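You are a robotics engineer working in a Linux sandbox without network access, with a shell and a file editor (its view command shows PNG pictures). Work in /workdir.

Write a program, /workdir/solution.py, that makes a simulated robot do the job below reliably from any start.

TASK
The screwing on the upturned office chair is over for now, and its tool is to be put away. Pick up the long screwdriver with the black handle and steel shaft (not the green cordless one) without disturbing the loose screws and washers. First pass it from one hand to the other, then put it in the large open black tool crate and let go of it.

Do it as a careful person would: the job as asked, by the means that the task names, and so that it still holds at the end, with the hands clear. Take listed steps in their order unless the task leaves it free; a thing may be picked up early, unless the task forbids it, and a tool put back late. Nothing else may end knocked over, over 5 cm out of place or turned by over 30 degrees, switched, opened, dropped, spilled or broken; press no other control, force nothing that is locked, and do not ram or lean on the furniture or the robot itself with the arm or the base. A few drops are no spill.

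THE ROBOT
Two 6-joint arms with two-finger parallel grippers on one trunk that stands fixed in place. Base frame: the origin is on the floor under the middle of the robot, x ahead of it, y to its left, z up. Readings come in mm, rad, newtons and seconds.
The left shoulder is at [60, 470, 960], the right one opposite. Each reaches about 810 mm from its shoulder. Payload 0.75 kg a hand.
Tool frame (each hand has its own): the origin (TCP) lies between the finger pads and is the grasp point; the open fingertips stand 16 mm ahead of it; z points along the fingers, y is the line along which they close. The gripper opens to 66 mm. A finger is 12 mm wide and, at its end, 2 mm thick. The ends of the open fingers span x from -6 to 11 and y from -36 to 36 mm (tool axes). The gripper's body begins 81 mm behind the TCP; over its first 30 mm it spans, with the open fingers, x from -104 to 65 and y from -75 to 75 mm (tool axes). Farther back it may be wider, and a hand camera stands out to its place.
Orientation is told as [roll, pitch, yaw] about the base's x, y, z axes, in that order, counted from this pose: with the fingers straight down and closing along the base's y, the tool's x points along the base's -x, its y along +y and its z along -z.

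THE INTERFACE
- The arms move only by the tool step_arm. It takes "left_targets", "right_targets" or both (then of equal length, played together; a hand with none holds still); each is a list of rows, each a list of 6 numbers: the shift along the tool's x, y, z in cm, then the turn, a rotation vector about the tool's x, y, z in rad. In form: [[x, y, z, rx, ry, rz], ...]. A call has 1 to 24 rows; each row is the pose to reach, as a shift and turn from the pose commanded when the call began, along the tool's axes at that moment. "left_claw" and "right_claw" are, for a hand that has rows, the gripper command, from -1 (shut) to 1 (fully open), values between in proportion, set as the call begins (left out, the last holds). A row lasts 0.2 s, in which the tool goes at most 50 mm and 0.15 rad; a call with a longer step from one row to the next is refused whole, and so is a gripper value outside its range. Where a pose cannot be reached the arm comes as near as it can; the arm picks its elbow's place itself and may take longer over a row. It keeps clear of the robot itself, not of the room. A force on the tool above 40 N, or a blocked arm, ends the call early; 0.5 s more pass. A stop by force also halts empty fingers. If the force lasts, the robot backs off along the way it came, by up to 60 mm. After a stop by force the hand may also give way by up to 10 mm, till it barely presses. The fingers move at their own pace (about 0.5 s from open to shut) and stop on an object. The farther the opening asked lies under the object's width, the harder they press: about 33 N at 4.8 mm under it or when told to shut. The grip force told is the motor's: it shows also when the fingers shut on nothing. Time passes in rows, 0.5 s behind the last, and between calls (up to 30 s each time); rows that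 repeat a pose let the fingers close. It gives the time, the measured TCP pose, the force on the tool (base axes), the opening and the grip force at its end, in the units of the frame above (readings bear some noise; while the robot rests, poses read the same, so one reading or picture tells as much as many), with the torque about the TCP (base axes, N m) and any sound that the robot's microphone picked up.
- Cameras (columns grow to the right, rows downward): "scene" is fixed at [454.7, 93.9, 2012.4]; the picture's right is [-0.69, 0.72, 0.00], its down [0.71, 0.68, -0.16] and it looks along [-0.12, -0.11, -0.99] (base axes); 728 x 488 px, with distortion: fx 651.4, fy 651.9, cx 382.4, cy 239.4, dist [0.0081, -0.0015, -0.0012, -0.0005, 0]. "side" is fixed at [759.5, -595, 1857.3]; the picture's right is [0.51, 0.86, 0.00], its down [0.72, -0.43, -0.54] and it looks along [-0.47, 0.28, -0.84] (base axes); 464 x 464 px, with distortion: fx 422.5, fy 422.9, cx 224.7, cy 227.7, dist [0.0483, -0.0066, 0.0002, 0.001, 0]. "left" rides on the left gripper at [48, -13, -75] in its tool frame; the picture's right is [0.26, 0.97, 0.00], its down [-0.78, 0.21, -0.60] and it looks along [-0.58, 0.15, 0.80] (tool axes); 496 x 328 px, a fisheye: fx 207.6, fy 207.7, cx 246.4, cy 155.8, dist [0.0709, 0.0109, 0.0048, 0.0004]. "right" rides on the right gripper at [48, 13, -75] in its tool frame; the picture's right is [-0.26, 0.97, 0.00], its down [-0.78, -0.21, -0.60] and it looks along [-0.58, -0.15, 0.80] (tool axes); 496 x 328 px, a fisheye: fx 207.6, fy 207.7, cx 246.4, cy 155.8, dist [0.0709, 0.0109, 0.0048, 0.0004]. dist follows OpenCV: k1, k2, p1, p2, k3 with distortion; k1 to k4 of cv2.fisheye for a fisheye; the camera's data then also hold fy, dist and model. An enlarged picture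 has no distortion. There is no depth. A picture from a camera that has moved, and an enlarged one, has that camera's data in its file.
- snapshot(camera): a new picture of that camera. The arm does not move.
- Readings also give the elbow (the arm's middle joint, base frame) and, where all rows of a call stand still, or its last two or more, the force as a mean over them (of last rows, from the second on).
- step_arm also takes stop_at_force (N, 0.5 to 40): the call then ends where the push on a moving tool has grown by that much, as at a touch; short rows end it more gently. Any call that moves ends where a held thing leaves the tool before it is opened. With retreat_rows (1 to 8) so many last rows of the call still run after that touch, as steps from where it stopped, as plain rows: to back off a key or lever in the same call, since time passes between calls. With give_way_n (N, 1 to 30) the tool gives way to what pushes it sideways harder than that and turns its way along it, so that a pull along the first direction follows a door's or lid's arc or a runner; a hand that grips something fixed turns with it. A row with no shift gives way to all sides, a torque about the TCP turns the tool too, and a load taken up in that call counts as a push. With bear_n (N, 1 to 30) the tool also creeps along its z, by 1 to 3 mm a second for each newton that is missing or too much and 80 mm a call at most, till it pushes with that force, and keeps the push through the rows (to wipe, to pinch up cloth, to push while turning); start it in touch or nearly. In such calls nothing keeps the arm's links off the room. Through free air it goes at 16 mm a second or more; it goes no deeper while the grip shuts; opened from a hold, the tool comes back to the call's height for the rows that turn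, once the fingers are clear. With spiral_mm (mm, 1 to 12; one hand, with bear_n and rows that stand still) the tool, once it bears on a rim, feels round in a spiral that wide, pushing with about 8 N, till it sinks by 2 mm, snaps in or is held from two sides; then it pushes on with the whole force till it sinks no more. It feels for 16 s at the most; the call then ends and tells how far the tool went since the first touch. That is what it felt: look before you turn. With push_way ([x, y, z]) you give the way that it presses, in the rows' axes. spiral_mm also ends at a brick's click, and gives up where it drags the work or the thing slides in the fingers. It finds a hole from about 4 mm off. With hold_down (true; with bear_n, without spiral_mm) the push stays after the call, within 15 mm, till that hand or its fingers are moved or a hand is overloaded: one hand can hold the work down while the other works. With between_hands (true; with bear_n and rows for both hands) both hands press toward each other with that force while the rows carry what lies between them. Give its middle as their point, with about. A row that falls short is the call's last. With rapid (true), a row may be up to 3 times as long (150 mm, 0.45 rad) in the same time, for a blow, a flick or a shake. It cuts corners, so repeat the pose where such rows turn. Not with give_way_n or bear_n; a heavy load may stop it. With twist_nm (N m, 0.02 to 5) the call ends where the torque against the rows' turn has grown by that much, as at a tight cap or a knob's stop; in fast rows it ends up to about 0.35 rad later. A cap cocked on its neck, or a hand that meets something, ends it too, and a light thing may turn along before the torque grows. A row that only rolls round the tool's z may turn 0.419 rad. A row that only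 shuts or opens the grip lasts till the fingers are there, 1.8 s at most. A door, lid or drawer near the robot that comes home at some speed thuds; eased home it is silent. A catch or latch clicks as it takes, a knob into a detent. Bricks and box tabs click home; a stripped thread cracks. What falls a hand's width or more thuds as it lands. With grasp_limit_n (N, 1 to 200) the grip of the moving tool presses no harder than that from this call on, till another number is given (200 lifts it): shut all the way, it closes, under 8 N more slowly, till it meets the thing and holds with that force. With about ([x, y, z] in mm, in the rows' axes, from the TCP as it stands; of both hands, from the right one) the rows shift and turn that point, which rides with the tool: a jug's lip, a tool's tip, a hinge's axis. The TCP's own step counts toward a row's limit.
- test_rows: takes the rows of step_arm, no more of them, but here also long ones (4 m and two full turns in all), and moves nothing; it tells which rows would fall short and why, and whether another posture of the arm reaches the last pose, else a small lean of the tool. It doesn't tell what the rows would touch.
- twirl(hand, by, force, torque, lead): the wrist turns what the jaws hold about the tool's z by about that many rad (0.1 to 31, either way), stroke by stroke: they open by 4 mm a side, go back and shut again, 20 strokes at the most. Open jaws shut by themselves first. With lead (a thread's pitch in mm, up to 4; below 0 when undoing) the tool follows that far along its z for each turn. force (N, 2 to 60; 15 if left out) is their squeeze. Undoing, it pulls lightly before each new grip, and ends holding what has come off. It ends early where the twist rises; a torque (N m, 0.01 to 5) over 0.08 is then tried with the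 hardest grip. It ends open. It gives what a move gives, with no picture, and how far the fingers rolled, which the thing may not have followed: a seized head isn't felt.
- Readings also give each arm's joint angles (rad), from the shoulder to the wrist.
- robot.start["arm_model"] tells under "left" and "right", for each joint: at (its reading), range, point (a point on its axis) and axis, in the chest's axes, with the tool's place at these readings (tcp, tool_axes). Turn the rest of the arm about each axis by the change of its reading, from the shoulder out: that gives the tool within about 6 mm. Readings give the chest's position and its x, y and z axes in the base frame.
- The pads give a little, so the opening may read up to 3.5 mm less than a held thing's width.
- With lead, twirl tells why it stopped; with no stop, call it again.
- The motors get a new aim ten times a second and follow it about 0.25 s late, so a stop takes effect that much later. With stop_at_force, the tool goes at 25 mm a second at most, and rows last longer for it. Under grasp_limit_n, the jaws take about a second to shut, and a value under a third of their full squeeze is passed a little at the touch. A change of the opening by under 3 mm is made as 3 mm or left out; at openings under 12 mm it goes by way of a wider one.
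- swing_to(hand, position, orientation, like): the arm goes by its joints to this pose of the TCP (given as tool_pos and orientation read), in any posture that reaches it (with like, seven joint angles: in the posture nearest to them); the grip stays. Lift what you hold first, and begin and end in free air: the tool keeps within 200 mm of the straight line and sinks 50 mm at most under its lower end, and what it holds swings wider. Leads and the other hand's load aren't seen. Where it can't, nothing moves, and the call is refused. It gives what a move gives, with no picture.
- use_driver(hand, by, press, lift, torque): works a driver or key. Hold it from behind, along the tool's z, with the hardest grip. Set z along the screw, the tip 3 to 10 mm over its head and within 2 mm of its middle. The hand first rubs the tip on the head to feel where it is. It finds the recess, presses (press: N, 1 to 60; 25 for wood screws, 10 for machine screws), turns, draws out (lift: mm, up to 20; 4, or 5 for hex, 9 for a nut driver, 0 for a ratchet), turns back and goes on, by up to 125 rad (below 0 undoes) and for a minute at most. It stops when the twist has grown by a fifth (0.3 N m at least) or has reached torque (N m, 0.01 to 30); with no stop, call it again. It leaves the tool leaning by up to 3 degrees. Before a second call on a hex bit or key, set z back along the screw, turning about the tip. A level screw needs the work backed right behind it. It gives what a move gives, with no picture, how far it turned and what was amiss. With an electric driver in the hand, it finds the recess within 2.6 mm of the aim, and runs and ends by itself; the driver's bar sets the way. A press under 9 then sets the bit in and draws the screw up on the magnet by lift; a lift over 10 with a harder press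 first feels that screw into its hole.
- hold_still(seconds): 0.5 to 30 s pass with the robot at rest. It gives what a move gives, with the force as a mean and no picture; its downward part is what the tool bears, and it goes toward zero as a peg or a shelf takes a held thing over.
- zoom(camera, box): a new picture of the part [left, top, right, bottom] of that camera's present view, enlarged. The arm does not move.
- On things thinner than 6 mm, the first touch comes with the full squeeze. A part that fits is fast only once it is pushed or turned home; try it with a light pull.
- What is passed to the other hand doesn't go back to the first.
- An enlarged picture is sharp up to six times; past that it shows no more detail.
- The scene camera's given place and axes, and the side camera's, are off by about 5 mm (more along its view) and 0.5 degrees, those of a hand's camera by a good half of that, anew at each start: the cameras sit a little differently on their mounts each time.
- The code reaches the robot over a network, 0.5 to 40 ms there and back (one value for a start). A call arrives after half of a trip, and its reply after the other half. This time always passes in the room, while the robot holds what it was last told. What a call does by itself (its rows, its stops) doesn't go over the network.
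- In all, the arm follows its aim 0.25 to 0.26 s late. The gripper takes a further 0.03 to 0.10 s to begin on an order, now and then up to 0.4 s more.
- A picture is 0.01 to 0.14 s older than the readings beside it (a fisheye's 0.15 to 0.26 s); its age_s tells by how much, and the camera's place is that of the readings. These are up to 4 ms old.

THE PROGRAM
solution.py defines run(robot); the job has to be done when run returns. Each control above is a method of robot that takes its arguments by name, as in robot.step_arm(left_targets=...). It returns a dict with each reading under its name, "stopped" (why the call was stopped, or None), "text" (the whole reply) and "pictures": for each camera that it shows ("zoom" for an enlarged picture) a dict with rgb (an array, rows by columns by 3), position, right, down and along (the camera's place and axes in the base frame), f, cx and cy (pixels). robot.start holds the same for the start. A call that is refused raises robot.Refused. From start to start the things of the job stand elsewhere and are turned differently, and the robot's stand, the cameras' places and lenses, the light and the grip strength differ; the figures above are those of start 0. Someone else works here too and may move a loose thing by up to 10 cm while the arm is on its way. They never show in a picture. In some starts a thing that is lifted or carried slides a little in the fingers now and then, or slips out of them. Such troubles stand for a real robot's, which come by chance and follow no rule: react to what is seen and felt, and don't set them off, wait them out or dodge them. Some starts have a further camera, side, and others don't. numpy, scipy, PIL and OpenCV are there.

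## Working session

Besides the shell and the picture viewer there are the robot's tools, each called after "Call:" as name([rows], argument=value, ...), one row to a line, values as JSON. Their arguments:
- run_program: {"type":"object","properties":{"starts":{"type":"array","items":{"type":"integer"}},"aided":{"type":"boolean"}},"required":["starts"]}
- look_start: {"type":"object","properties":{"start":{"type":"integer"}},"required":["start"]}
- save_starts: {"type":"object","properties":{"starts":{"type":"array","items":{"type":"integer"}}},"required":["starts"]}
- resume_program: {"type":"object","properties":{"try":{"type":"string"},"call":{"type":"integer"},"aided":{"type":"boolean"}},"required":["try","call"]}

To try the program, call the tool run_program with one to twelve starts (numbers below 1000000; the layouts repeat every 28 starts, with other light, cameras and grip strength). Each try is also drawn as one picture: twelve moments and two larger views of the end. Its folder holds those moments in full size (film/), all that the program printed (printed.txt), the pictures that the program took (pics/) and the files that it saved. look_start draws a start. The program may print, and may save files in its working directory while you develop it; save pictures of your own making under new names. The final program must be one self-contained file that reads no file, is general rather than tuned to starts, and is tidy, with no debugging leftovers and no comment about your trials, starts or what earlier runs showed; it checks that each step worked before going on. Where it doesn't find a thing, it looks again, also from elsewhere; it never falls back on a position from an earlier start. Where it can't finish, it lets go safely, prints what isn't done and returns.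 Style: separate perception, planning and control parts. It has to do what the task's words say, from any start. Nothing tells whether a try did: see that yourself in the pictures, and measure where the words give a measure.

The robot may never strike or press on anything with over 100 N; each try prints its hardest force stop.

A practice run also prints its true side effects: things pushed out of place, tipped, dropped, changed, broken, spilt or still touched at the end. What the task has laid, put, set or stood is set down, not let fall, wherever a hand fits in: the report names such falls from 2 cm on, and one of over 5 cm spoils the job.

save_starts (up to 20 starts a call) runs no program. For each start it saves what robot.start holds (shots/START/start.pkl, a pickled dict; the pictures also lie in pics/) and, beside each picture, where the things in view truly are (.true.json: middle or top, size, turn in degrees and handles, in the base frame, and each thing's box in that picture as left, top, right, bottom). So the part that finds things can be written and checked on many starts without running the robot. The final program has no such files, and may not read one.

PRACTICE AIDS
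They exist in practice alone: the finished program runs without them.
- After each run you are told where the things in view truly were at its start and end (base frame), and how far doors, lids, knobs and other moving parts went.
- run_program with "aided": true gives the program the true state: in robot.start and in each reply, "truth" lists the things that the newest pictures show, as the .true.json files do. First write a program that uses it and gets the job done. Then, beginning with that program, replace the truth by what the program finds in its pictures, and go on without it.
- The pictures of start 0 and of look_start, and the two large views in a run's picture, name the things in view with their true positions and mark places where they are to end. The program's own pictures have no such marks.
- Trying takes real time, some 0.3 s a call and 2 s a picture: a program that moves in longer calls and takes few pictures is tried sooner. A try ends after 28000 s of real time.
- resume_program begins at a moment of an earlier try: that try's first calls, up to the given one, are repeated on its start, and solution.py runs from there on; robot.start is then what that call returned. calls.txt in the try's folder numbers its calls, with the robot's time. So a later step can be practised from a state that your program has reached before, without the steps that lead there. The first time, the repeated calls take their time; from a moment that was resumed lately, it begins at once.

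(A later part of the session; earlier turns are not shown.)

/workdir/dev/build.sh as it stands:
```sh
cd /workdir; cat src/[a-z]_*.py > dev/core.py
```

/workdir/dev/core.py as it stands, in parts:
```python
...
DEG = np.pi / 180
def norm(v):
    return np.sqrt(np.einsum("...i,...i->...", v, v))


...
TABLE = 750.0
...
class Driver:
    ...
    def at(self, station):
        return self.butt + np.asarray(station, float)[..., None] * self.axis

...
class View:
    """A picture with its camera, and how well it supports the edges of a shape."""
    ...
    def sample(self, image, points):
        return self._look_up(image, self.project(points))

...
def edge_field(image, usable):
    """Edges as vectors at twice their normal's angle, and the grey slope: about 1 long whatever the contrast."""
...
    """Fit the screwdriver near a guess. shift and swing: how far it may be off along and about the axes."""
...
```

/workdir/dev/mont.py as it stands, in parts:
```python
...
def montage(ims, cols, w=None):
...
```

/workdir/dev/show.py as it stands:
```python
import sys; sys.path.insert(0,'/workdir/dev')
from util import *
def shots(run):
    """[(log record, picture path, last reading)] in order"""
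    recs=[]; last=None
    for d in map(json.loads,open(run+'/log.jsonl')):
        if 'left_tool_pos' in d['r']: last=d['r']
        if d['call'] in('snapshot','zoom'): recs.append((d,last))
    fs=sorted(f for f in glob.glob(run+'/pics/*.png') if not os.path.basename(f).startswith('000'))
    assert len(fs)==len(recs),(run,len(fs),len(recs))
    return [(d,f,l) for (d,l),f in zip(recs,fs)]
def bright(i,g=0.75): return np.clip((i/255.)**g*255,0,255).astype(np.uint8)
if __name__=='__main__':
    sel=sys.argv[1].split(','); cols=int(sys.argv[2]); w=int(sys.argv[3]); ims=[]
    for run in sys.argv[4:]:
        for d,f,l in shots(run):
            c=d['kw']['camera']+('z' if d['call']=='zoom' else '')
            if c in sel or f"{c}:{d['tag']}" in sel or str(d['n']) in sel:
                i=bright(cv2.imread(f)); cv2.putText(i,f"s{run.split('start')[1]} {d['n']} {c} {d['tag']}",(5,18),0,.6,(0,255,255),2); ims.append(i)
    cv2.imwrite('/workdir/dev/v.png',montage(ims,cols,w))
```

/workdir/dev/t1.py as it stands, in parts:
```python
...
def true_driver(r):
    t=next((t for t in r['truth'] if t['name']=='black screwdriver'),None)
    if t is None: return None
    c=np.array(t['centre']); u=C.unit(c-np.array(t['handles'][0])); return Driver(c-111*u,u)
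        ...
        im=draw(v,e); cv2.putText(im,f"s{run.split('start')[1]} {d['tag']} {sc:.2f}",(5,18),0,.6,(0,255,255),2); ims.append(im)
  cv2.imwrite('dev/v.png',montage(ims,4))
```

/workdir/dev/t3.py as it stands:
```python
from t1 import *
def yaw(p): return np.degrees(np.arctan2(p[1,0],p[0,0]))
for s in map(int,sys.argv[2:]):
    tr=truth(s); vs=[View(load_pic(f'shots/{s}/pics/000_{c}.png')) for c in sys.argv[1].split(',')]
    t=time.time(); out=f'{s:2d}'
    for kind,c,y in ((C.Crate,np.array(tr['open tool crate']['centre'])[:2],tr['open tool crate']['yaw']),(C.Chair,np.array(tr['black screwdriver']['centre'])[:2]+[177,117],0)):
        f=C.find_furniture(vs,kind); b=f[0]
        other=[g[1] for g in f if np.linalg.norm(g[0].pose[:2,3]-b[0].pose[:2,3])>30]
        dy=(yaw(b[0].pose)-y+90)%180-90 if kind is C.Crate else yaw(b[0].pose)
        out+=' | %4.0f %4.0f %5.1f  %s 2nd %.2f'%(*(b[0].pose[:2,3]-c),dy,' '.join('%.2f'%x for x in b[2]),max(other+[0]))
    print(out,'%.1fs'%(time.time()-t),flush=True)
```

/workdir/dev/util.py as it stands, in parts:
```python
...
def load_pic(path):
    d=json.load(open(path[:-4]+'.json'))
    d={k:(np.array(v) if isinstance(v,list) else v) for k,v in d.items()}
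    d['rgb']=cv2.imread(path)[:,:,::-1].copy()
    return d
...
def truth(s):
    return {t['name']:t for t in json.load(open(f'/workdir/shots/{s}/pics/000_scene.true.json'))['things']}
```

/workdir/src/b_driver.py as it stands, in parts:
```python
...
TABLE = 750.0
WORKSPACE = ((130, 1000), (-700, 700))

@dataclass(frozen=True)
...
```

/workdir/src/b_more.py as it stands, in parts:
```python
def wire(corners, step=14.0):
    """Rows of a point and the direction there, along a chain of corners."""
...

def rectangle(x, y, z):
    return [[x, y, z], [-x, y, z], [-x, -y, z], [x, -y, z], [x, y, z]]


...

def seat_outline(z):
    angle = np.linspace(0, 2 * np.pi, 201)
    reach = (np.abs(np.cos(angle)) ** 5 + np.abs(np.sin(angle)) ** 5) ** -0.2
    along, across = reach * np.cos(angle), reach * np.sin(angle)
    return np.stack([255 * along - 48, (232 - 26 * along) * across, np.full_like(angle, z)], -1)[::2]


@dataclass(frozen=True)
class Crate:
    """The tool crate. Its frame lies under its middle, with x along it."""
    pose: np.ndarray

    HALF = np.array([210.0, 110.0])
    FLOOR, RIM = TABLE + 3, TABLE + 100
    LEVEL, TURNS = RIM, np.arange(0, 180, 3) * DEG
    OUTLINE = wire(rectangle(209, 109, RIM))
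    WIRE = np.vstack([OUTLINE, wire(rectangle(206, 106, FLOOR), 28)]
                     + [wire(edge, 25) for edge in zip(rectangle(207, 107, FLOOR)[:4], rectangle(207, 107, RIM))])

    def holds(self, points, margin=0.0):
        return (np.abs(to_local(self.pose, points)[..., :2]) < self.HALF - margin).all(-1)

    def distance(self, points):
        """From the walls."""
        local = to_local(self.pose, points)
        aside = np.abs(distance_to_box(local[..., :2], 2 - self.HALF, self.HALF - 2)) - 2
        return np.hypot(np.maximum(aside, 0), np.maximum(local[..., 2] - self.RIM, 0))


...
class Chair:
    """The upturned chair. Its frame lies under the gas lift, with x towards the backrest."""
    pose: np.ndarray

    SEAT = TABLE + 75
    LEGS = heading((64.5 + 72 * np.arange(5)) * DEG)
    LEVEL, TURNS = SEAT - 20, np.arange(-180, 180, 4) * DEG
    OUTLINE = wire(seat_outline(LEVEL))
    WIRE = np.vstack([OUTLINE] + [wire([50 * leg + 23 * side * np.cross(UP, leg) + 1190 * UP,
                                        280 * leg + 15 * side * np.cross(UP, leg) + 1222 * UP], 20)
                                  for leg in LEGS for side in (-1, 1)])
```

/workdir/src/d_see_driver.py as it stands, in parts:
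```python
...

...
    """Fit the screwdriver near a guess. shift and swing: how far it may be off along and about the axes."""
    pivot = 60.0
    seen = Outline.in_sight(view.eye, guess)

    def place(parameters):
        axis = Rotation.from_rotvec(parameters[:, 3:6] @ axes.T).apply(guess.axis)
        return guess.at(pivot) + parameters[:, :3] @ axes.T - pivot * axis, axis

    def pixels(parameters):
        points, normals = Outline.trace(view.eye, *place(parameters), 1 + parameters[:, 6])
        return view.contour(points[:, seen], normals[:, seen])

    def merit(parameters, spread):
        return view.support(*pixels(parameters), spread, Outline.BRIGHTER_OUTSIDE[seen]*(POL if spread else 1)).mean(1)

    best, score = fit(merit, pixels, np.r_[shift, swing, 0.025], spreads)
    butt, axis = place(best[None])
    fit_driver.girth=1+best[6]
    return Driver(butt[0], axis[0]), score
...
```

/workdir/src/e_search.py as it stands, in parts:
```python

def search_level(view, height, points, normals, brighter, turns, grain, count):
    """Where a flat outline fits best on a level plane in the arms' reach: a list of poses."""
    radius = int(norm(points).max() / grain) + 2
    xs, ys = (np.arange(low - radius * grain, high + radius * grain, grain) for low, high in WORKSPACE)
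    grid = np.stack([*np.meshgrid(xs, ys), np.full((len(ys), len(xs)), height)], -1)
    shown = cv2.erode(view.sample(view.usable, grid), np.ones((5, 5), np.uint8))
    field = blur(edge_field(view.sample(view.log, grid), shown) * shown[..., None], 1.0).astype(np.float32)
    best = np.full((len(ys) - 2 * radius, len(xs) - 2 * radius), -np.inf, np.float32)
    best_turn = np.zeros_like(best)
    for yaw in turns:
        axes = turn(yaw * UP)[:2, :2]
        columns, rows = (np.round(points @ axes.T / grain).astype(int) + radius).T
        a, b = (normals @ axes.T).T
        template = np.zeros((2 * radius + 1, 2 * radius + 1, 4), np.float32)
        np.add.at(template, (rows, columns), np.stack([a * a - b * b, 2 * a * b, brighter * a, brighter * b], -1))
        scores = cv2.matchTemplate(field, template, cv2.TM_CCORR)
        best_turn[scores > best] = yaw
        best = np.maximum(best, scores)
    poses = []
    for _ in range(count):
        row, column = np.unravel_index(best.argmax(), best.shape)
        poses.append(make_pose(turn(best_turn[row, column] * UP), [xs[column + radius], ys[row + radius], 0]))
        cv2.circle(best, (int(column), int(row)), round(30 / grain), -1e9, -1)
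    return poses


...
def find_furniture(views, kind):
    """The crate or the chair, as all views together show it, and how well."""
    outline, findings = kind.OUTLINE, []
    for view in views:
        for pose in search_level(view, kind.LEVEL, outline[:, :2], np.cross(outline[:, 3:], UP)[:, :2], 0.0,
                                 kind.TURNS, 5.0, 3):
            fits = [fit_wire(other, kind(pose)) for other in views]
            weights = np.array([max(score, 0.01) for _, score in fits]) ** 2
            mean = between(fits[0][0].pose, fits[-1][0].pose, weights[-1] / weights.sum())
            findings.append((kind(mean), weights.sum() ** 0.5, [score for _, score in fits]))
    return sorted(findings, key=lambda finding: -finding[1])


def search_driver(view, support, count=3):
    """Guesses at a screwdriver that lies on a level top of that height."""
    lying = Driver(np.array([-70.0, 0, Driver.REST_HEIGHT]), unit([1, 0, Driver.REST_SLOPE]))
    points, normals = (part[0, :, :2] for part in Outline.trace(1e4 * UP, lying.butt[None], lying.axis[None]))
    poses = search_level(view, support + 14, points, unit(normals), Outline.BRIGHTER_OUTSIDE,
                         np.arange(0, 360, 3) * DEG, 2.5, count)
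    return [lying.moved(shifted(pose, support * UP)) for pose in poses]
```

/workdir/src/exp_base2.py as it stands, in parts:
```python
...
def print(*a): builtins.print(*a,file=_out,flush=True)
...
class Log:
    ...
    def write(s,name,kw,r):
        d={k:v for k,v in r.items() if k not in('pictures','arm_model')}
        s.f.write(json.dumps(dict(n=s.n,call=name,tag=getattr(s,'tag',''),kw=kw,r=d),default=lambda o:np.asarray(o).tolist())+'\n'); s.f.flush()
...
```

```bash
cd /workdir && cat > dev/t4.py <<'EOF'
from t1 import *
import pickle
V=[]
for s in range(40):
    tr=truth(s); g=true_driver({'truth':list(tr.values())}); hub=np.array(tr['black screwdriver']['centre'])[:2]+[177,117]
    for c in ('scene','side'):
        p=load_pic(f'shots/{s}/pics/000_{c}.png'); v=View(p)
        e,sc=C.fit_driver(v,g,np.eye(3),[12,12,0.1],[0.001,0.001,2*DEG],(1.2,0))
        d=(e.at(80)-g.at(80))[:2]
        print(s,c,'%.2f'%sc,d,end=' | ')
        V.append((s,c,sc,hub,d))
    print()
pickle.dump(V,open('dev/corr.pkl','wb'))
EOF
python dev/t4.py
```

```text
0 scene 0.75 [ 0.5 -6.3] | 0 side 0.74 [ 7.3 -4.9] | 
1 scene 0.50 [ 3.4 -0.6] | 1 side 0.58 [-15.3 -26.7] | 
2 scene 0.71 [ 1.9 25.7] | 2 side 0.43 [0.2 1.4] | 
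3 scene 0.55 [-2.2 -4.3] | 3 side 0.28 [6.9 2.2] | 
4 scene 0.42 [-7.7  0.7] | 4 side 0.60 [-5.2 -5.1] | 
5 scene 0.50 [-5.6 11.3] | 5 side 0.54 [-0.1  7.6] | 
6 scene 0.65 [11.6  8. ] | 6 side 0.35 [20.   5.4] | 
7 scene 0.51 [-4.  -1.2] | 7 side 0.54 [-10.1   2. ] | 
8 scene 0.55 [ 4.5 -5.3] | 8 side 0.76 [-3.1 -2.9] | 
9 scene 0.69 [ 5.9 -5.7] | 9 side 0.73 [2.6 5.7] | 
10 scene 0.63 [4.5 8.4] | 10 side 0.76 [6.4 4.4] | 
11 scene 0.58 [3.8 4.8] | 11 side 0.52 [-4.2 -2.2] | 
12 scene 0.42 [ 0.2 -1.8] | 12 side 0.76 [-4.1 11.4] | 
13 scene 0.62 [3.4 7.8] | 13 side 0.59 [ 0.4 -6.3] | 
14 scene 0.43 [-2.5 -2.8] | 14 side 0.64 [-14.3   7.7] | 
15 scene 0.64 [-12.7  -3.1] | 15 side 0.70 [-9.2  4.5] | 
16 scene 0.49 [-4.8  4.3] | 16 side 0.65 [7.7 4.7] | 
17 scene 0.72 [2.5 9.1] | 17 side 0.74 [-4.4 -0.3] | 
18 scene 0.74 [0.5 3.4] | 18 side 0.58 [ 0.1 -6.6] | 
19 scene 0.41 [ -4.5 -12.7] | 19 side 0.54 [ 4.  -0.8] | 
20 scene 0.71 [12.3 -3.8] | 20 side 0.58 [-0.4 -5.1] | 
21 scene 0.39 [2.1 5. ] | 21 side 0.55 [ -8.  -18.7] | 
22 scene 0.70 [-3.5 -7.6] | 22 side 0.39 [ -9.8 -12.3] | 
23 scene 0.60 [9.4 8.7] | 23 side 0.68 [-5.1  3.3] | 
24 scene 0.36 [3.  8.9] | 24 side 0.72 [-2.  -1.5] | 
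25 scene 0.72 [-6.9  4.3] | 25 side 0.63 [-8. 15.] | 
26 scene 0.48 [4.8 1.8] | 26 side 0.26 [12.  10.8] | 
27 scene 0.46 [5.3 3.5] | 27 side 0.46 [ 5.5 -7.8] | 
28 scene 0.68 [0.8 2.6] | 28 side 0.56 [-8.4 -7.3] | 
29 scene 0.44 [ 7.9 -4.1] | 29 side 0.47 [25.5  0.1] | 
30 scene 0.40 [5.9 0. ] | 30 side 0.49 [-2.2 -3.4] | 
31 scene 0.78 [-2.  12.3] | 31 side 0.57 [-4.4 -2.1] | 
32 scene 0.41 [  0.6 -11.4] | 32 side 0.60 [-5.1 -0.7] | 
33 scene 0.75 [-0.8 21.8] | 33 side 0.52 [-7.   0.1] | 
34 scene 0.64 [-2.7  0.8] | 34 side 0.54 [10.3  7.6] | 
35 scene 0.71 [ 4.3 -7.5] | 35 side 0.72 [ 1.5 -4.5] | 
36 scene 0.64 [-2.1  7.4] | 36 side 0.56 [ -1.4 -14.8] | 
37 scene 0.76 [ 2.1 -2.5] | 37 side 0.58 [ 3.1 -4.8] | 
38 scene 0.62 [ 3.2 -7.6] | 38 side 0.54 [ 4.3 -1.3] | 
39 scene 0.70 [4.  0.8] | 39 side 0.60 [-5.3 14.4] | 
```

```bash
cd /workdir && cat > dev/t5.py <<'EOF'
from t1 import *
import pickle
V=pickle.load(open('dev/corr.pkl','rb'))
ims=[]
for z in (825,790,1180,1225):
    acc=np.zeros((400,400,2)); n=np.zeros((400,400))+3
    for s,c,sc,hub,d in V:
        if sc<0.45: continue
        v=View(load_pic(f'shots/{s}/pics/000_{c}.png'))
        k=(v.eye[2]-z)/(v.eye[2]-838)
        xs=400-2*np.arange(400)-1.
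        G=np.stack(np.broadcast_arrays(hub[0]+k*d[0]+xs[:,None],hub[1]+k*d[1]+xs[None,:],z),-1)
        sh=cv2.erode(v.sample(v.usable,G),np.ones((5,5),np.uint8))
        if not sh.any(): continue
        acc+=C.edge_field(v.sample(v.log,G),sh)[...,:2]*sh[...,None]; n+=sh
    m=np.hypot(acc[...,0],acc[...,1])/n
    im=cv2.cvtColor(cv2.resize(np.clip(m*600,0,255).astype(np.uint8),(800,800)),cv2.COLOR_GRAY2BGR)
    for k in range(0,801,100):
        for j in range(0,801,100): cv2.drawMarker(im,(k,j),(0,255,255),0,8)
    cv2.putText(im,str(z),(5,25),0,.8,(0,255,255),2); ims.append(im)
cv2.imwrite('dev/v.png',montage(ims,2,800))
EOF
python dev/t5.py
```

```text
(no output)
```

View /workdir/dev/v.png

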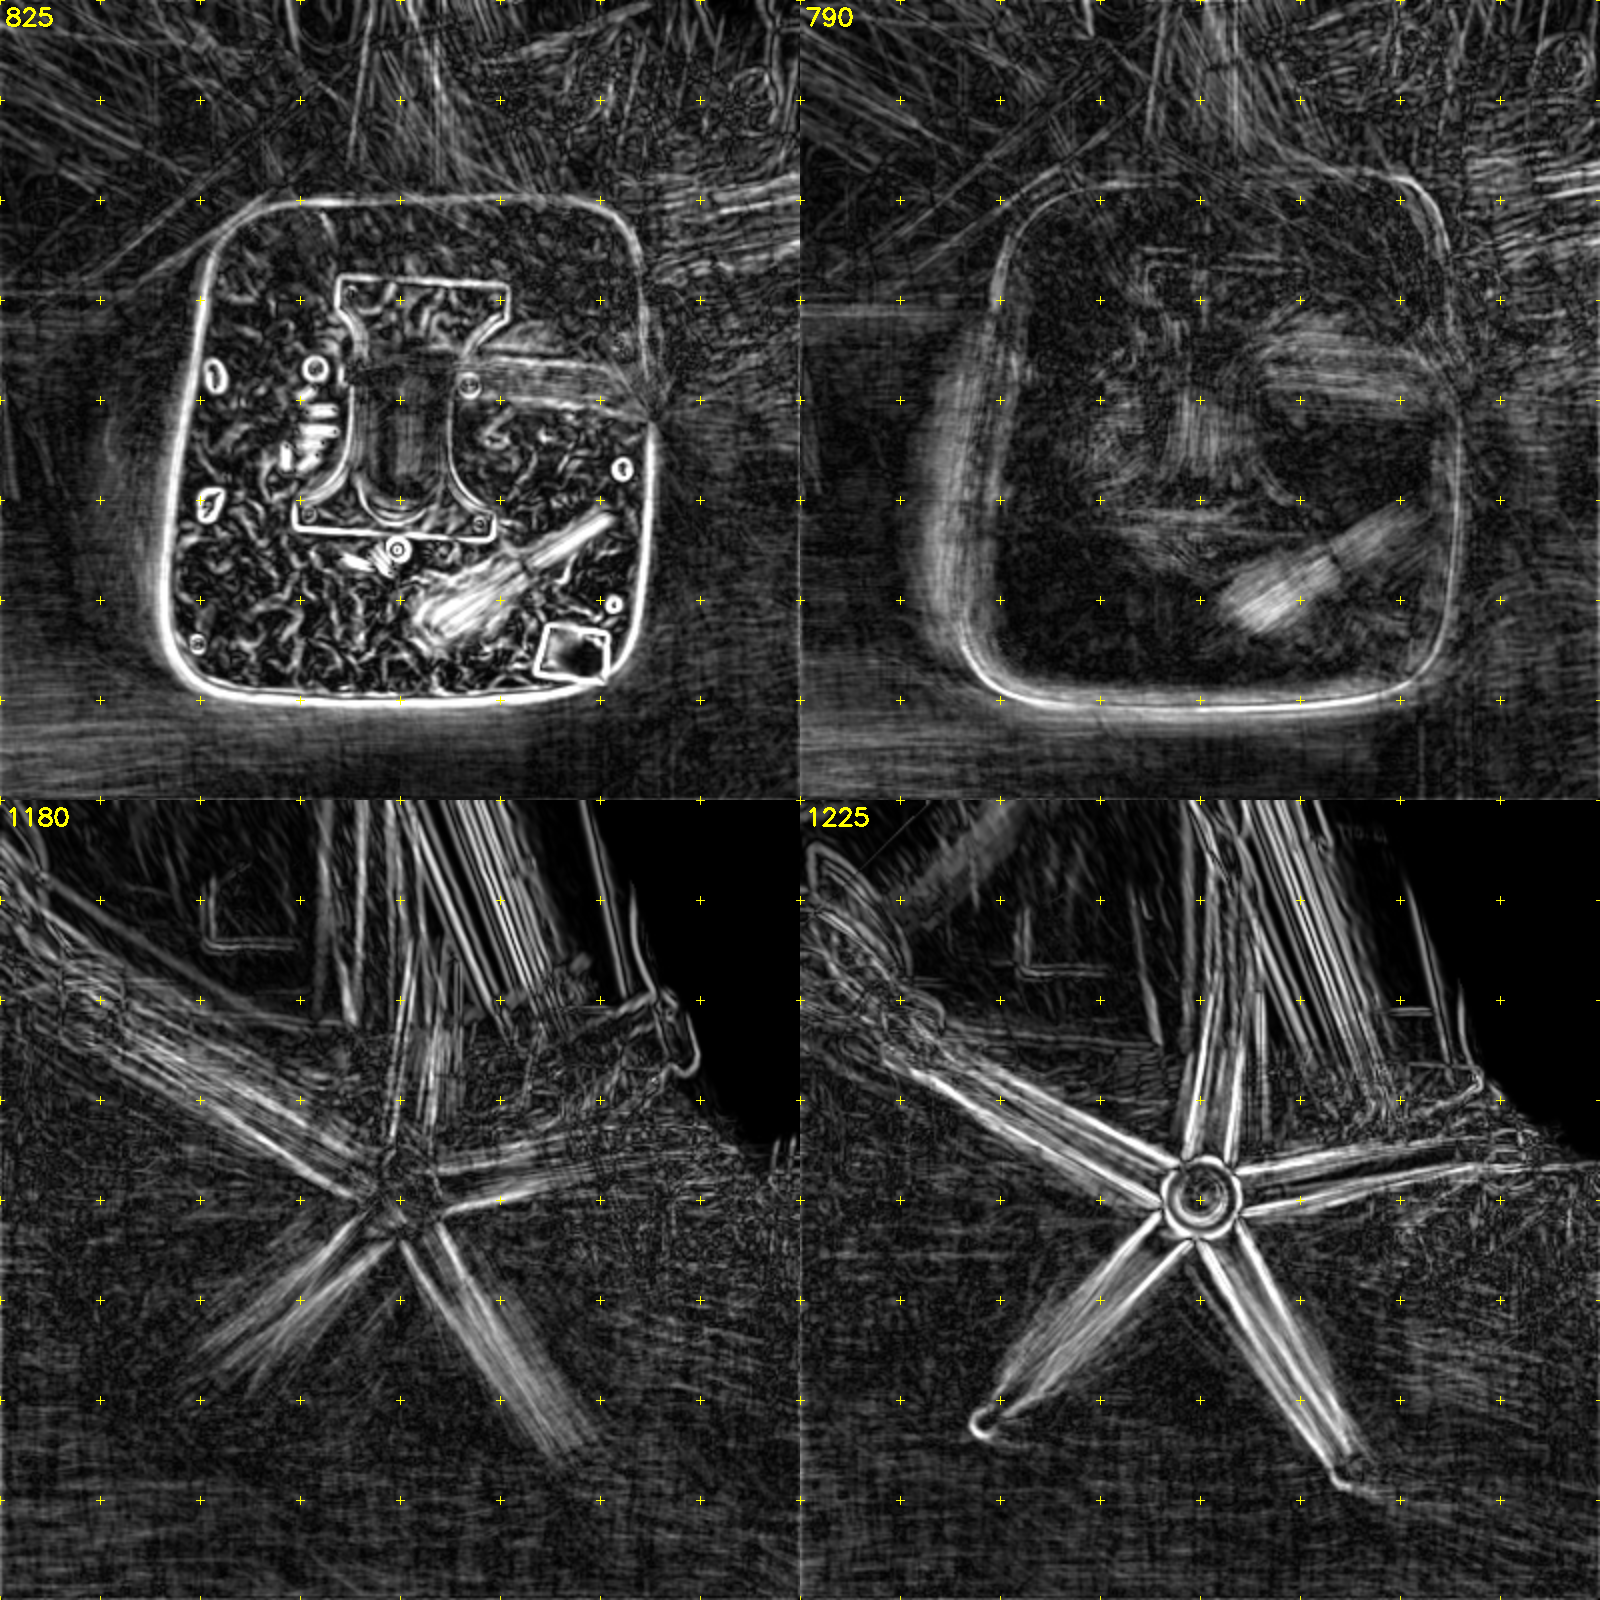

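```bash
cd /workdir && python - <<'EOF'
import numpy as np
np.set_printoptions(suppress=True,precision=0,linewidth=200)
a=np.radians(3.7); R=np.array([[np.cos(a),-np.sin(a)],[np.sin(a),np.cos(a)]])
def cv(P): P=400-np.array(P,float)[:,::-1]; return (P-[0,-8])@R.T
S=cv([(400,703),(300,701),(230,695),(190,680),(170,650),(162,600),(168,520),(182,420),(197,330),(212,255),(232,222),(265,205),(320,201),(400,199),(500,198),(570,201),(610,212),(632,240),(641,300),(650,400),(652,480),(648,560),(640,630),(622,668),(590,686),(540,697),(470,702)])
print(S.tolist().__repr__() if 0 else [tuple(int(round(x)) for x in p) for p in S])
P=cv([(338,277),(508,288),(507,320),(478,338),(452,380),(450,470),(465,495),(494,515),(492,540),(296,528),(296,502),(330,483),(349,455),(352,380),(360,340),(338,310)])
print([tuple(int(round(x)) for x in p) for p in P])
print(cv([(480,394),(450,375),(670,400)]))
EOF
```

```text
[(-303, -12), (-307, 88), (-306, 159), (-293, 199), (-265, 221), (-215, 233), (-135, 232), (-35, 224), (56, 215), (132, 205), (166, 187), (185, 155), (193, 101), (200, 21), (208, -79), (209, -149), (201, -189), (174, -213), (115, -226), (16, -241), (-64, -249), (-144, -250), (-215, -246), (-254, -231), (-274, -200), (-288, -151), (-297, -81)]
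[(118, 78), (118, -93), (86, -94), (66, -66), (23, -43), (-67, -46), (-91, -63), (-109, -93), (-134, -93), (-135, 104), (-109, 105), (-88, 72), (-59, 55), (16, 57), (57, 52), (85, 76)]
[[  11.  -71.]
 [  28.  -40.]
 [  17. -261.]]
```

```bash
cd /workdir && python - <<'EOF'
s=open('src/b_more.py').read()
i=s.index('def seat_outline'); j=s.index('@dataclass(frozen=True)\nclass Crate')
s=s[:i]+s[j:]
s=s.replace('''def rectangle(x, y, z):
    return [[x, y, z], [-x, y, z], [-x, -y, z], [x, -y, z], [x, y, z]]
''','''def ring(corners, z):
    return [[x, y, z] for x, y in [*corners, corners[0]]]


def rectangle(x, y, z):
    return ring([(x, y), (-x, y), (-x, -y), (x, -y)], z)
''')
i=s.index('    SEAT = TABLE + 75')
s=s[:i]+'''    SEAT = TABLE + 75
    EDGE = [(-303, 0), (-301, 100), (-295, 170), (-280, 210), (-250, 230), (-200, 238), (-120, 232), (-20, 218),
            (70, 203), (145, 188), (178, 168), (195, 135), (199, 80), (202, -100), (199, -170), (188, -210),
            (160, -232), (100, -241), (0, -250), (-80, -252), (-160, -248), (-230, -240), (-268, -222),
            (-286, -190), (-297, -140), (-302, -70)]
    PLATE = [(123, 62), (112, -108), (80, -107), (62, -78), (20, -52), (-70, -50), (-95, -65), (-115, -94),
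             (-140, -92), (-128, 104), (-102, 104), (-83, 70), (-55, 51), (20, 48), (60, 40), (90, 62)]
    LEVEL, TURNS = SEAT, np.arange(-180, 180, 3) * DEG
    OUTLINE = WIRE = np.vstack([wire(ring(EDGE, SEAT)), wire(ring(PLATE, SEAT))])
'''
open('src/b_more.py','w').write(s)
EOF
sh dev/build.sh; export OMP_NUM_THREADS=1; python dev/t3.py scene $(seq 0 19) > /tmp/a.txt & python dev/t3.py scene $(seq 20 39) > /tmp/b.txt; wait; cat /tmp/a.txt /tmp/b.txt
```

```text
 0 |    4   -4   0.2  0.64 2nd 0.45 |    1  -10  -1.1  0.48 2nd 0.21 2.5s
 1 |    6   -1   0.4  0.62 2nd 0.38 |    3   -2   0.4  0.42 2nd 0.22 2.4s
 2 |   -1   22   0.1  0.55 2nd 0.00 |    2   28   0.2  0.40 2nd 0.24 2.4s
 3 |   -2   -3  -0.1  0.69 2nd 0.30 | -348  -76 -88.0  0.22 2nd 0.19 2.2s
 4 |   -6    3  -0.6  0.66 2nd 0.37 |   -9   -2  -0.8  0.35 2nd 0.20 2.4s
 5 |   -6   10   0.2  0.65 2nd 0.00 |   -8   11   0.3  0.37 2nd 0.27 2.5s
 6 |    9    8   0.8  0.65 2nd 0.28 | -429 -137 -178.7  0.21 2nd 0.20 2.4s
 7 |   -3   -1   0.1  0.68 2nd 0.33 | -399 -240  -1.1  0.18 2nd 0.18 2.3s
 8 |    3   -3  -0.4  0.44 2nd 0.31 |    2   -8   0.1  0.46 2nd 0.21 2.3s
 9 |   -1   -8   0.4  0.68 2nd 0.40 |    5   -4   0.7  0.40 2nd 0.23 2.4s
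10 |    3   10  -0.2  0.68 2nd 0.00 | -451  -63  98.9  0.23 2nd 0.20 2.4s
11 |    6    4   0.1  0.57 2nd 0.25 |    4    5   0.5  0.31 2nd 0.18 2.4s
12 |    1   -1   0.3  0.70 2nd 0.36 | -485  -82  97.4  0.24 2nd 0.24 2.4s
13 |    7    8   0.2  0.58 2nd 0.39 |    5    4  -0.5  0.41 2nd 0.20 2.5s
14 |   -4   -4   0.4  0.55 2nd 0.39 |   -5   -3  -0.1  0.33 2nd 0.22 2.5s
15 |   -9   -6  -0.0  0.54 2nd 0.31 |  -10   -5  -0.2  0.50 2nd 0.25 2.4s
16 |   -2    6   0.2  0.68 2nd 0.44 |   -4    3   0.1  0.38 2nd 0.26 2.3s
17 |    0    6   0.2  0.72 2nd 0.00 |    3    8  -0.5  0.39 2nd 0.22 2.1s
18 |    2    5  -0.3  0.57 2nd 0.00 |   -3   -1   0.2  0.47 2nd 0.24 2.1s
19 |   -3  -12   0.3  0.68 2nd 0.33 |   -5  -14  -0.7  0.32 2nd 0.21 2.2s
20 |   12  -11   0.2  0.60 2nd 0.34 |   13   -6   0.1  0.46 2nd 0.20 2.6s
21 |    4    7   0.1  0.63 2nd 0.31 |    2    2  -0.9  0.37 2nd 0.23 2.5s
22 |   -2   -1  -0.9  0.66 2nd 0.00 |   -2   -5  -1.0  0.47 2nd 0.18 2.4s
23 |    3    3   0.8  0.71 2nd 0.00 | -349  -50 -86.9  0.21 2nd 0.19 2.3s
24 |   -8    6  -0.1  0.74 2nd 0.00 | -459  507  91.7  0.24 2nd 0.21 2.4s
25 |   -3    6  -0.4  0.51 2nd 0.00 |   -4    4  -0.1  0.54 2nd 0.22 2.5s
26 |    5    0   0.3  0.49 2nd 0.27 |    7    1   0.3  0.32 2nd 0.18 2.4s
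27 |    7    7  -0.2  0.56 2nd 0.28 |    4    1  -0.1  0.39 2nd 0.19 2.3s
28 |   -1    3   0.2  0.66 2nd 0.49 |    1    4  -0.4  0.52 2nd 0.31 2.4s
29 |    6   -6   0.4  0.63 2nd 0.32 |    8   -4   0.0  0.33 2nd 0.21 2.3s
30 |   12    2  -0.0  0.57 2nd 0.43 |    5   -0   0.6  0.41 2nd 0.21 2.4s
31 |   -0   12  -0.1  0.54 2nd 0.29 |   -0   10   0.1  0.43 2nd 0.22 2.4s
32 |    4  -11  -0.4  0.65 2nd 0.39 |    0  -13   0.1  0.40 2nd 0.20 2.4s
33 |   -1   23   0.7  0.50 2nd 0.00 |    1   25   0.2  0.51 2nd 0.24 2.4s
34 |   -1    4  -0.5  0.54 2nd 0.00 |   -3   -1  -0.4  0.50 2nd 0.22 2.4s
35 |    6   -2  -0.5  0.71 2nd 0.00 |    5   -7  -1.3  0.38 2nd 0.19 2.5s
36 |   -3    9  -0.3  0.56 2nd 0.28 |   -4    7   0.4  0.41 2nd 0.18 2.4s
37 |    3    3  -0.8  0.65 2nd 0.32 |    1   -0   0.6  0.34 2nd 0.23 2.3s
38 |    2  -10  -0.4  0.68 2nd 0.26 |    4   -6  -0.1  0.51 2nd 0.28 2.2s
39 |    4    1  -1.3  0.57 2nd 0.39 |    1   -1   0.0  0.49 2nd 0.21 2.4s
```

```bash
cd /workdir && python - <<'EOF'
s=open('src/e_search.py').read()
s=s.replace('def search_level(view, height, points, normals, brighter, turns, grain, count):','def search_level(view, height, points, normals, brighter, turns, grain, count):')
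s=s.replace('''    xs, ys = (np.arange(low - radius * grain, high + radius * grain, grain) for low, high in WORKSPACE)
''','''    nearest = PLATFORM_EDGE + norm(points).min()
    xs, ys = (np.arange(low - radius * grain, high + radius * grain, grain)
              for low, high in ((nearest, 1000), (-700, 700)))
''')
s=s.replace("kind.TURNS, 5.0, 3)","kind.TURNS, 4.0, 4)")
open('src/e_search.py','w').write(s)
s=open('src/b_driver.py').read()
s=s.replace("WORKSPACE = ((130, 1000), (-700, 700))\n","PLATFORM, PLATFORM_EDGE = 835.0, 170.0\n")
open('src/b_driver.py','w').write(s)
s=open('src/e_search.py').read()
s=s.replace("def search_level(view, height, points, normals, brighter, turns, grain, count):","def search_level(view, height, nearest, points, normals, brighter, turns, grain, count):").replace("    nearest = PLATFORM_EDGE + norm(points).min()\n","")
s=s.replace("search_level(view, kind.LEVEL, outline","search_level(view, kind.LEVEL, kind.NEAREST, outline").replace("search_level(view, support + 14, points","search_level(view, support + 14, PLATFORM_EDGE - 50, points")
open('src/e_search.py','w').write(s)
s=open('src/b_more.py').read()
s=s.replace("LEVEL, TURNS = RIM, np","LEVEL, NEAREST, TURNS = RIM, PLATFORM_EDGE + 80, np").replace("LEVEL, TURNS = SEAT, np","LEVEL, NEAREST, TURNS = SEAT, PLATFORM_EDGE + 300, np")
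open('src/b_more.py','w').write(s)
EOF
sh dev/build.sh; export OMP_NUM_THREADS=1; python dev/t3.py scene $(seq 0 39) > /tmp/a.txt & python dev/t3.py scene,side $(seq 0 27) > /tmp/b.txt; wait; cut -d'|' -f3 /tmp/a.txt | paste - <(cut -d'|' -f3 /tmp/b.txt) | cat -n
```

```text
     1	    1  -11  -1.2  0.48 2nd 0.24 2.7s	    2   -8  -0.8  0.48 0.31 2nd 0.35 5.9s
     2	    3   -2   0.4  0.42 2nd 0.23 2.6s	   -4   -6  -0.0  0.42 0.38 2nd 0.32 5.7s
     3	    2   29   0.6  0.40 2nd 0.24 2.6s	    1   16   0.2  0.40 0.40 2nd 0.29 6.0s
     4	   -4   -2   0.3  0.28 2nd 0.21 2.6s	   -2   -3  -0.2  0.28 0.36 2nd 0.26 5.4s
     5	   -9   -2  -1.0  0.34 2nd 0.21 2.6s	   -7   -4  -0.4  0.35 0.42 2nd 0.30 5.5s
     6	   -8   11   0.3  0.37 2nd 0.27 2.6s	   -4    9   0.1  0.37 0.48 2nd 0.36 5.6s
     7	 -274 -205 -131.9  0.20 2nd 0.19 2.7s	    7   -4  -0.0  0.23 0.38 2nd 0.26 5.8s
     8	   -5   -1  -0.4  0.29 2nd 0.18 2.4s	   -6   -0  -0.1  0.29 0.17 2nd 0.31 5.6s
     9	    3   -8  -0.0  0.46 2nd 0.21 2.4s	    1   -6  -0.3  0.46 0.39 2nd 0.29 5.4s
    10	    5   -4   0.8  0.40 2nd 0.23 2.6s	    3    2   0.4  0.40 0.54 2nd 0.35 5.6s
    11	 -391  -89   3.2  0.20 2nd 0.19 2.5s	    6    6   0.1  0.18 0.44 2nd 0.27 5.7s
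    12	    4    4   0.2  0.32 2nd 0.21 2.5s	   -2   -1  -0.3  0.32 0.47 2nd 0.35 5.7s
    13	 -389 -134 -139.6  0.18 2nd 0.17 2.5s	   -3    8   0.2  0.24 0.36 2nd 0.28 5.5s
    14	    5    4  -0.7  0.41 2nd 0.20 2.6s	    5   -1  -0.1  0.41 0.44 2nd 0.27 5.8s
    15	   -5   -3  -0.2  0.33 2nd 0.25 2.6s	   -9    2   0.2  0.33 0.30 2nd 0.27 5.9s
    16	  -12   -5  -0.3  0.50 2nd 0.27 2.6s	  -11   -1  -0.2  0.50 0.32 2nd 0.29 5.5s
    17	   -4    3   0.3  0.38 2nd 0.25 2.6s	    1    4   0.6  0.38 0.54 2nd 0.37 5.5s
    18	    3    8  -0.5  0.39 2nd 0.22 2.5s	   -0    3  -0.4  0.39 0.37 2nd 0.30 5.9s
    19	   -5   -2   0.2  0.48 2nd 0.25 2.5s	   -3   -4   0.0  0.49 0.48 2nd 0.35 5.4s
    20	   -5  -14  -0.7  0.31 2nd 0.22 2.4s	    0   -3  -0.3  0.31 0.40 2nd 0.33 5.6s
    21	   13   -6   0.0  0.46 2nd 0.23 2.4s	    8   -6  -0.5  0.47 0.37 2nd 0.33 5.9s
    22	    1    2  -0.9  0.38 2nd 0.21 2.6s	   -3   -4  -0.5  0.38 0.51 2nd 0.31 5.9s
    23	   -2   -5  -1.0  0.47 2nd 0.23 2.6s	   -4   -3  -0.6  0.47 0.38 2nd 0.32 5.8s
    24	    7   10   1.2  0.24 2nd 0.21 2.6s	   -2   10   0.5  0.24 0.39 2nd 0.27 6.0s
    25	  -10    3  -0.2  0.28 2nd 0.22 2.6s	   -6    4   0.5  0.28 0.36 2nd 0.31 6.0s
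    26	   -4    4   0.0  0.55 2nd 0.24 2.6s	   -6    4  -0.2  0.55 0.41 2nd 0.36 6.3s
    27	    8    1   0.3  0.32 2nd 0.19 2.5s	    4    1  -0.0  0.32 0.34 2nd 0.23 6.1s
    28	    4    1  -0.0  0.39 2nd 0.21 2.5s	    3    3   0.2  0.39 0.30 2nd 0.32 5.7s
    29	    1    3  -0.3  0.52 2nd 0.31 2.4s	
    30	    8   -3   0.1  0.33 2nd 0.22 2.5s	
    31	    5   -0   0.4  0.41 2nd 0.21 2.6s	
    32	   -0   10   0.3  0.43 2nd 0.24 2.6s	
    33	    0  -13  -0.2  0.40 2nd 0.21 2.5s	
    34	    2   26   0.0  0.51 2nd 0.24 2.4s	
    35	   -2   -1  -0.3  0.50 2nd 0.21 2.4s	
    36	    5   -7  -1.1  0.38 2nd 0.23 2.4s	
    37	   -4    8   0.5  0.41 2nd 0.21 2.6s	
    38	    1   -0   0.6  0.34 2nd 0.22 2.7s	
    39	    4   -6  -0.0  0.51 2nd 0.28 2.6s	
    40	    1   -1  -0.1  0.49 2nd 0.22 2.7s	
```

```bash
cd /workdir && cat src/e_search.py | sed -n 1,200p | tail -32 && cat > dev/t6.py <<'EOF'
from t1 import *
for s in map(int,sys.argv[2:]):
    tr=truth(s); g=true_driver({'truth':list(tr.values())}); out=f'{s:2d}'; t=time.time()
    for c in sys.argv[1].split(','):
        v=View(load_pic(f'shots/{s}/pics/000_{c}.png')); res=[]
        for d in C.search_driver(v,825,5):
            e,sc=C.fit_driver(v,d,np.eye(3),[5,5,2],[0.5*DEG,0.5*DEG,2*DEG],(1.2,0),seeds=500,climbers=24)
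            res.append((sc,np.linalg.norm(e.at(60)-g.at(60))<35 and e.axis@g.axis>0.98))
        out+=' | '+' '.join('%.2f%s'%(a,'*' if b else ' ') for a,b in res)
    print(out,'%.1fs'%(time.time()-t),flush=True)
EOF
sed -i 's/def fit_driver(view, guess, axes, shift, swing, spreads=(2.5, 1.2, 0)):/def fit_driver(view, guess, axes, shift, swing, spreads=(2.5, 1.2, 0), **effort):/; s/np.r_\[shift, swing, 0.025\], spreads)/np.r_[shift, swing, 0.025], spreads, **effort)/' src/d_see_driver.py
sh dev/build.sh; export OMP_NUM_THREADS=1; python dev/t6.py scene,side $(seq 0 19) > /tmp/a.txt & python dev/t6.py scene,side $(seq 20 39) > /tmp/b.txt; wait; cat /tmp/a.txt /tmp/b.txt
```

```text
    def pixels(parameters):
        axes, origins = place(parameters)
        points = thing.WIRE[:, :3] @ axes.swapaxes(1, 2) + origins[:, None]
        return view.contour(points, np.cross(thing.WIRE[:, 3:] @ axes.swapaxes(1, 2), points - view.eye))

    best, score = fit(lambda parameters, spread: view.support(*pixels(parameters), spread).mean(1),
                      pixels, [15, 15, 6, 3 * DEG], (2.5, 1.2), seeds=600, climbers=24, steps=20)
    axes, origins = place(best[None])
    return replace(thing, pose=make_pose(axes[0], origins[0] * [1, 1, 0])), score


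def find_furniture(views, kind):
    """The crate or the chair, as all views together show it, and how well."""
    outline, findings = kind.OUTLINE, []
    for view in views:
        for pose in search_level(view, kind.LEVEL, kind.NEAREST, outline[:, :2], np.cross(outline[:, 3:], UP)[:, :2], 0.0,
                                 kind.TURNS, 4.0, 4):
            fits = [fit_wire(other, kind(pose)) for other in views]
            weights = np.array([max(score, 0.01) for _, score in fits]) ** 2
            mean = between(fits[0][0].pose, fits[-1][0].pose, weights[-1] / weights.sum())
            findings.append((kind(mean), weights.sum() ** 0.5, [score for _, score in fits]))
    return sorted(findings, key=lambda finding: -finding[1])


def search_driver(view, support, count=3):
    """Guesses at a screwdriver that lies on a level top of that height."""
    lying = Driver(np.array([-70.0, 0, Driver.REST_HEIGHT]), unit([1, 0, Driver.REST_SLOPE]))
    points, normals = (part[0, :, :2] for part in Outline.trace(1e4 * UP, lying.butt[None], lying.axis[None]))
    poses = search_level(view, support + 14, PLATFORM_EDGE - 50, points, unit(normals), Outline.BRIGHTER_OUTSIDE,
                         np.arange(0, 360, 3) * DEG, 2.5, count)
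    return [lying.moved(shifted(pose, support * UP)) for pose in poses]
 0 | 0.50  0.48  0.50  0.44  0.53  | 0.71  0.53  0.61  0.53  0.75* 6.1s
 1 | 0.58  0.54  0.49  0.51  0.51  | 0.49* 0.44  0.40  0.44  0.34  6.2s
 2 | 0.48  0.46  0.45  0.46  0.42  | 0.46  0.48  0.39  0.38  0.54  6.2s
 3 | 0.51  0.45  0.44  0.52  0.41  | 0.50  0.43  0.44  0.43  0.47  6.1s
 4 | 0.53  0.50  0.51  0.50  0.52  | 0.50* 0.50  0.49  0.48  0.48  5.8s
 5 | 0.59  0.57  0.54  0.55  0.52  | 0.51  0.54* 0.42  0.48  0.47  5.7s
 6 | 0.47  0.40  0.42  0.41  0.45  | 0.43  0.44  0.40  0.46  0.47  5.7s
 7 | 0.47  0.46  0.48  0.46  0.42  | 0.64  0.55  0.52  0.47  0.52  5.5s
 8 | 0.64  0.64  0.58  0.56  0.47  | 0.77* 0.50  0.40  0.44  0.44  5.8s
 9 | 0.51  0.52  0.51  0.51  0.50  | 0.47  0.52  0.46  0.72* 0.47  5.8s
10 | 0.46  0.45  0.43  0.44  0.40  | 0.47  0.49  0.44  0.45  0.77* 5.7s
11 | 0.61  0.53  0.47  0.49  0.43  | 0.47  0.50  0.52  0.51  0.50  5.6s
12 | 0.46  0.46  0.45  0.45  0.48  | 0.51  0.54  0.52  0.44  0.48  5.6s
13 | 0.55* 0.53  0.45  0.45  0.42  | 0.50  0.46  0.47  0.48  0.43  5.5s
14 | 0.50  0.51  0.48  0.49  0.46  | 0.46  0.44  0.42  0.45  0.36  5.7s
15 | 0.54  0.49  0.50  0.53  0.49  | 0.48  0.54  0.49  0.54  0.43  5.5s
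16 | 0.58  0.52  0.49  0.54  0.50  | 0.48* 0.51  0.47  0.46  0.48  5.4s
17 | 0.46  0.42  0.45  0.45  0.39  | 0.74* 0.45  0.44  0.40  0.46  5.4s
18 | 0.49  0.46  0.48  0.43  0.42  | 0.55* 0.54  0.50  0.47  0.49  5.6s
19 | 0.53  0.51  0.47  0.46  0.45  | 0.53  0.51* 0.50  0.50  0.49  5.6s
20 | 0.47  0.45  0.46  0.42  0.44  | 0.53  0.47  0.50  0.53  0.59* 6.0s
21 | 0.57  0.52  0.50  0.48  0.48  | 0.49* 0.49  0.45  0.46  0.45  6.2s
22 | 0.49  0.48  0.48  0.58  0.45  | 0.47  0.37  0.51  0.38  0.38  6.2s
23 | 0.47  0.43  0.43  0.50  0.46  | 0.43  0.38  0.48  0.43  0.38  6.2s
24 | 0.48  0.47  0.52  0.49  0.46  | 0.52  0.43  0.52  0.46  0.46  5.9s
25 | 0.56  0.50  0.46  0.48  0.49  | 0.50  0.49  0.50  0.47  0.47  5.5s
26 | 0.46  0.44  0.49  0.43  0.45  | 0.47  0.46  0.43  0.49  0.41  5.7s
27 | 0.39  0.43  0.48  0.45  0.40  | 0.43  0.43  0.53  0.44  0.42  5.7s
28 | 0.58  0.52  0.52  0.51  0.52  | 0.48  0.52  0.50  0.47  0.40  5.8s
29 | 0.49  0.45  0.48  0.45  0.47  | 0.45  0.49  0.45  0.48  0.48  5.8s
30 | 0.53  0.54  0.53  0.49  0.46  | 0.51  0.53  0.56  0.49  0.53  5.8s
31 | 0.55  0.78* 0.52  0.54  0.51  | 0.49* 0.46  0.43  0.48  0.42  5.6s
32 | 0.62  0.62  0.57  0.52  0.53  | 0.50  0.49  0.48  0.48  0.47  5.7s
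33 | 0.45  0.42  0.47  0.41  0.43  | 0.51* 0.46  0.49  0.44  0.44  5.6s
34 | 0.52  0.50  0.38  0.48  0.51  | 0.42  0.55* 0.45  0.51  0.47  5.7s
35 | 0.45  0.42  0.39  0.48  0.43  | 0.49  0.53  0.46  0.51  0.47  5.6s
36 | 0.48  0.45  0.39  0.44  0.43  | 0.51* 0.49  0.48  0.47  0.45  5.6s
37 | 0.51  0.53  0.52  0.49  0.51  | 0.44* 0.54  0.46  0.47  0.47  5.5s
38 | 0.56  0.53  0.53  0.52  0.49  | 0.53  0.48* 0.49  0.48  0.49  5.5s
39 | 0.50  0.45  0.45  0.45  0.50  | 0.51  0.38  0.53  0.40  0.45  5.8s
```

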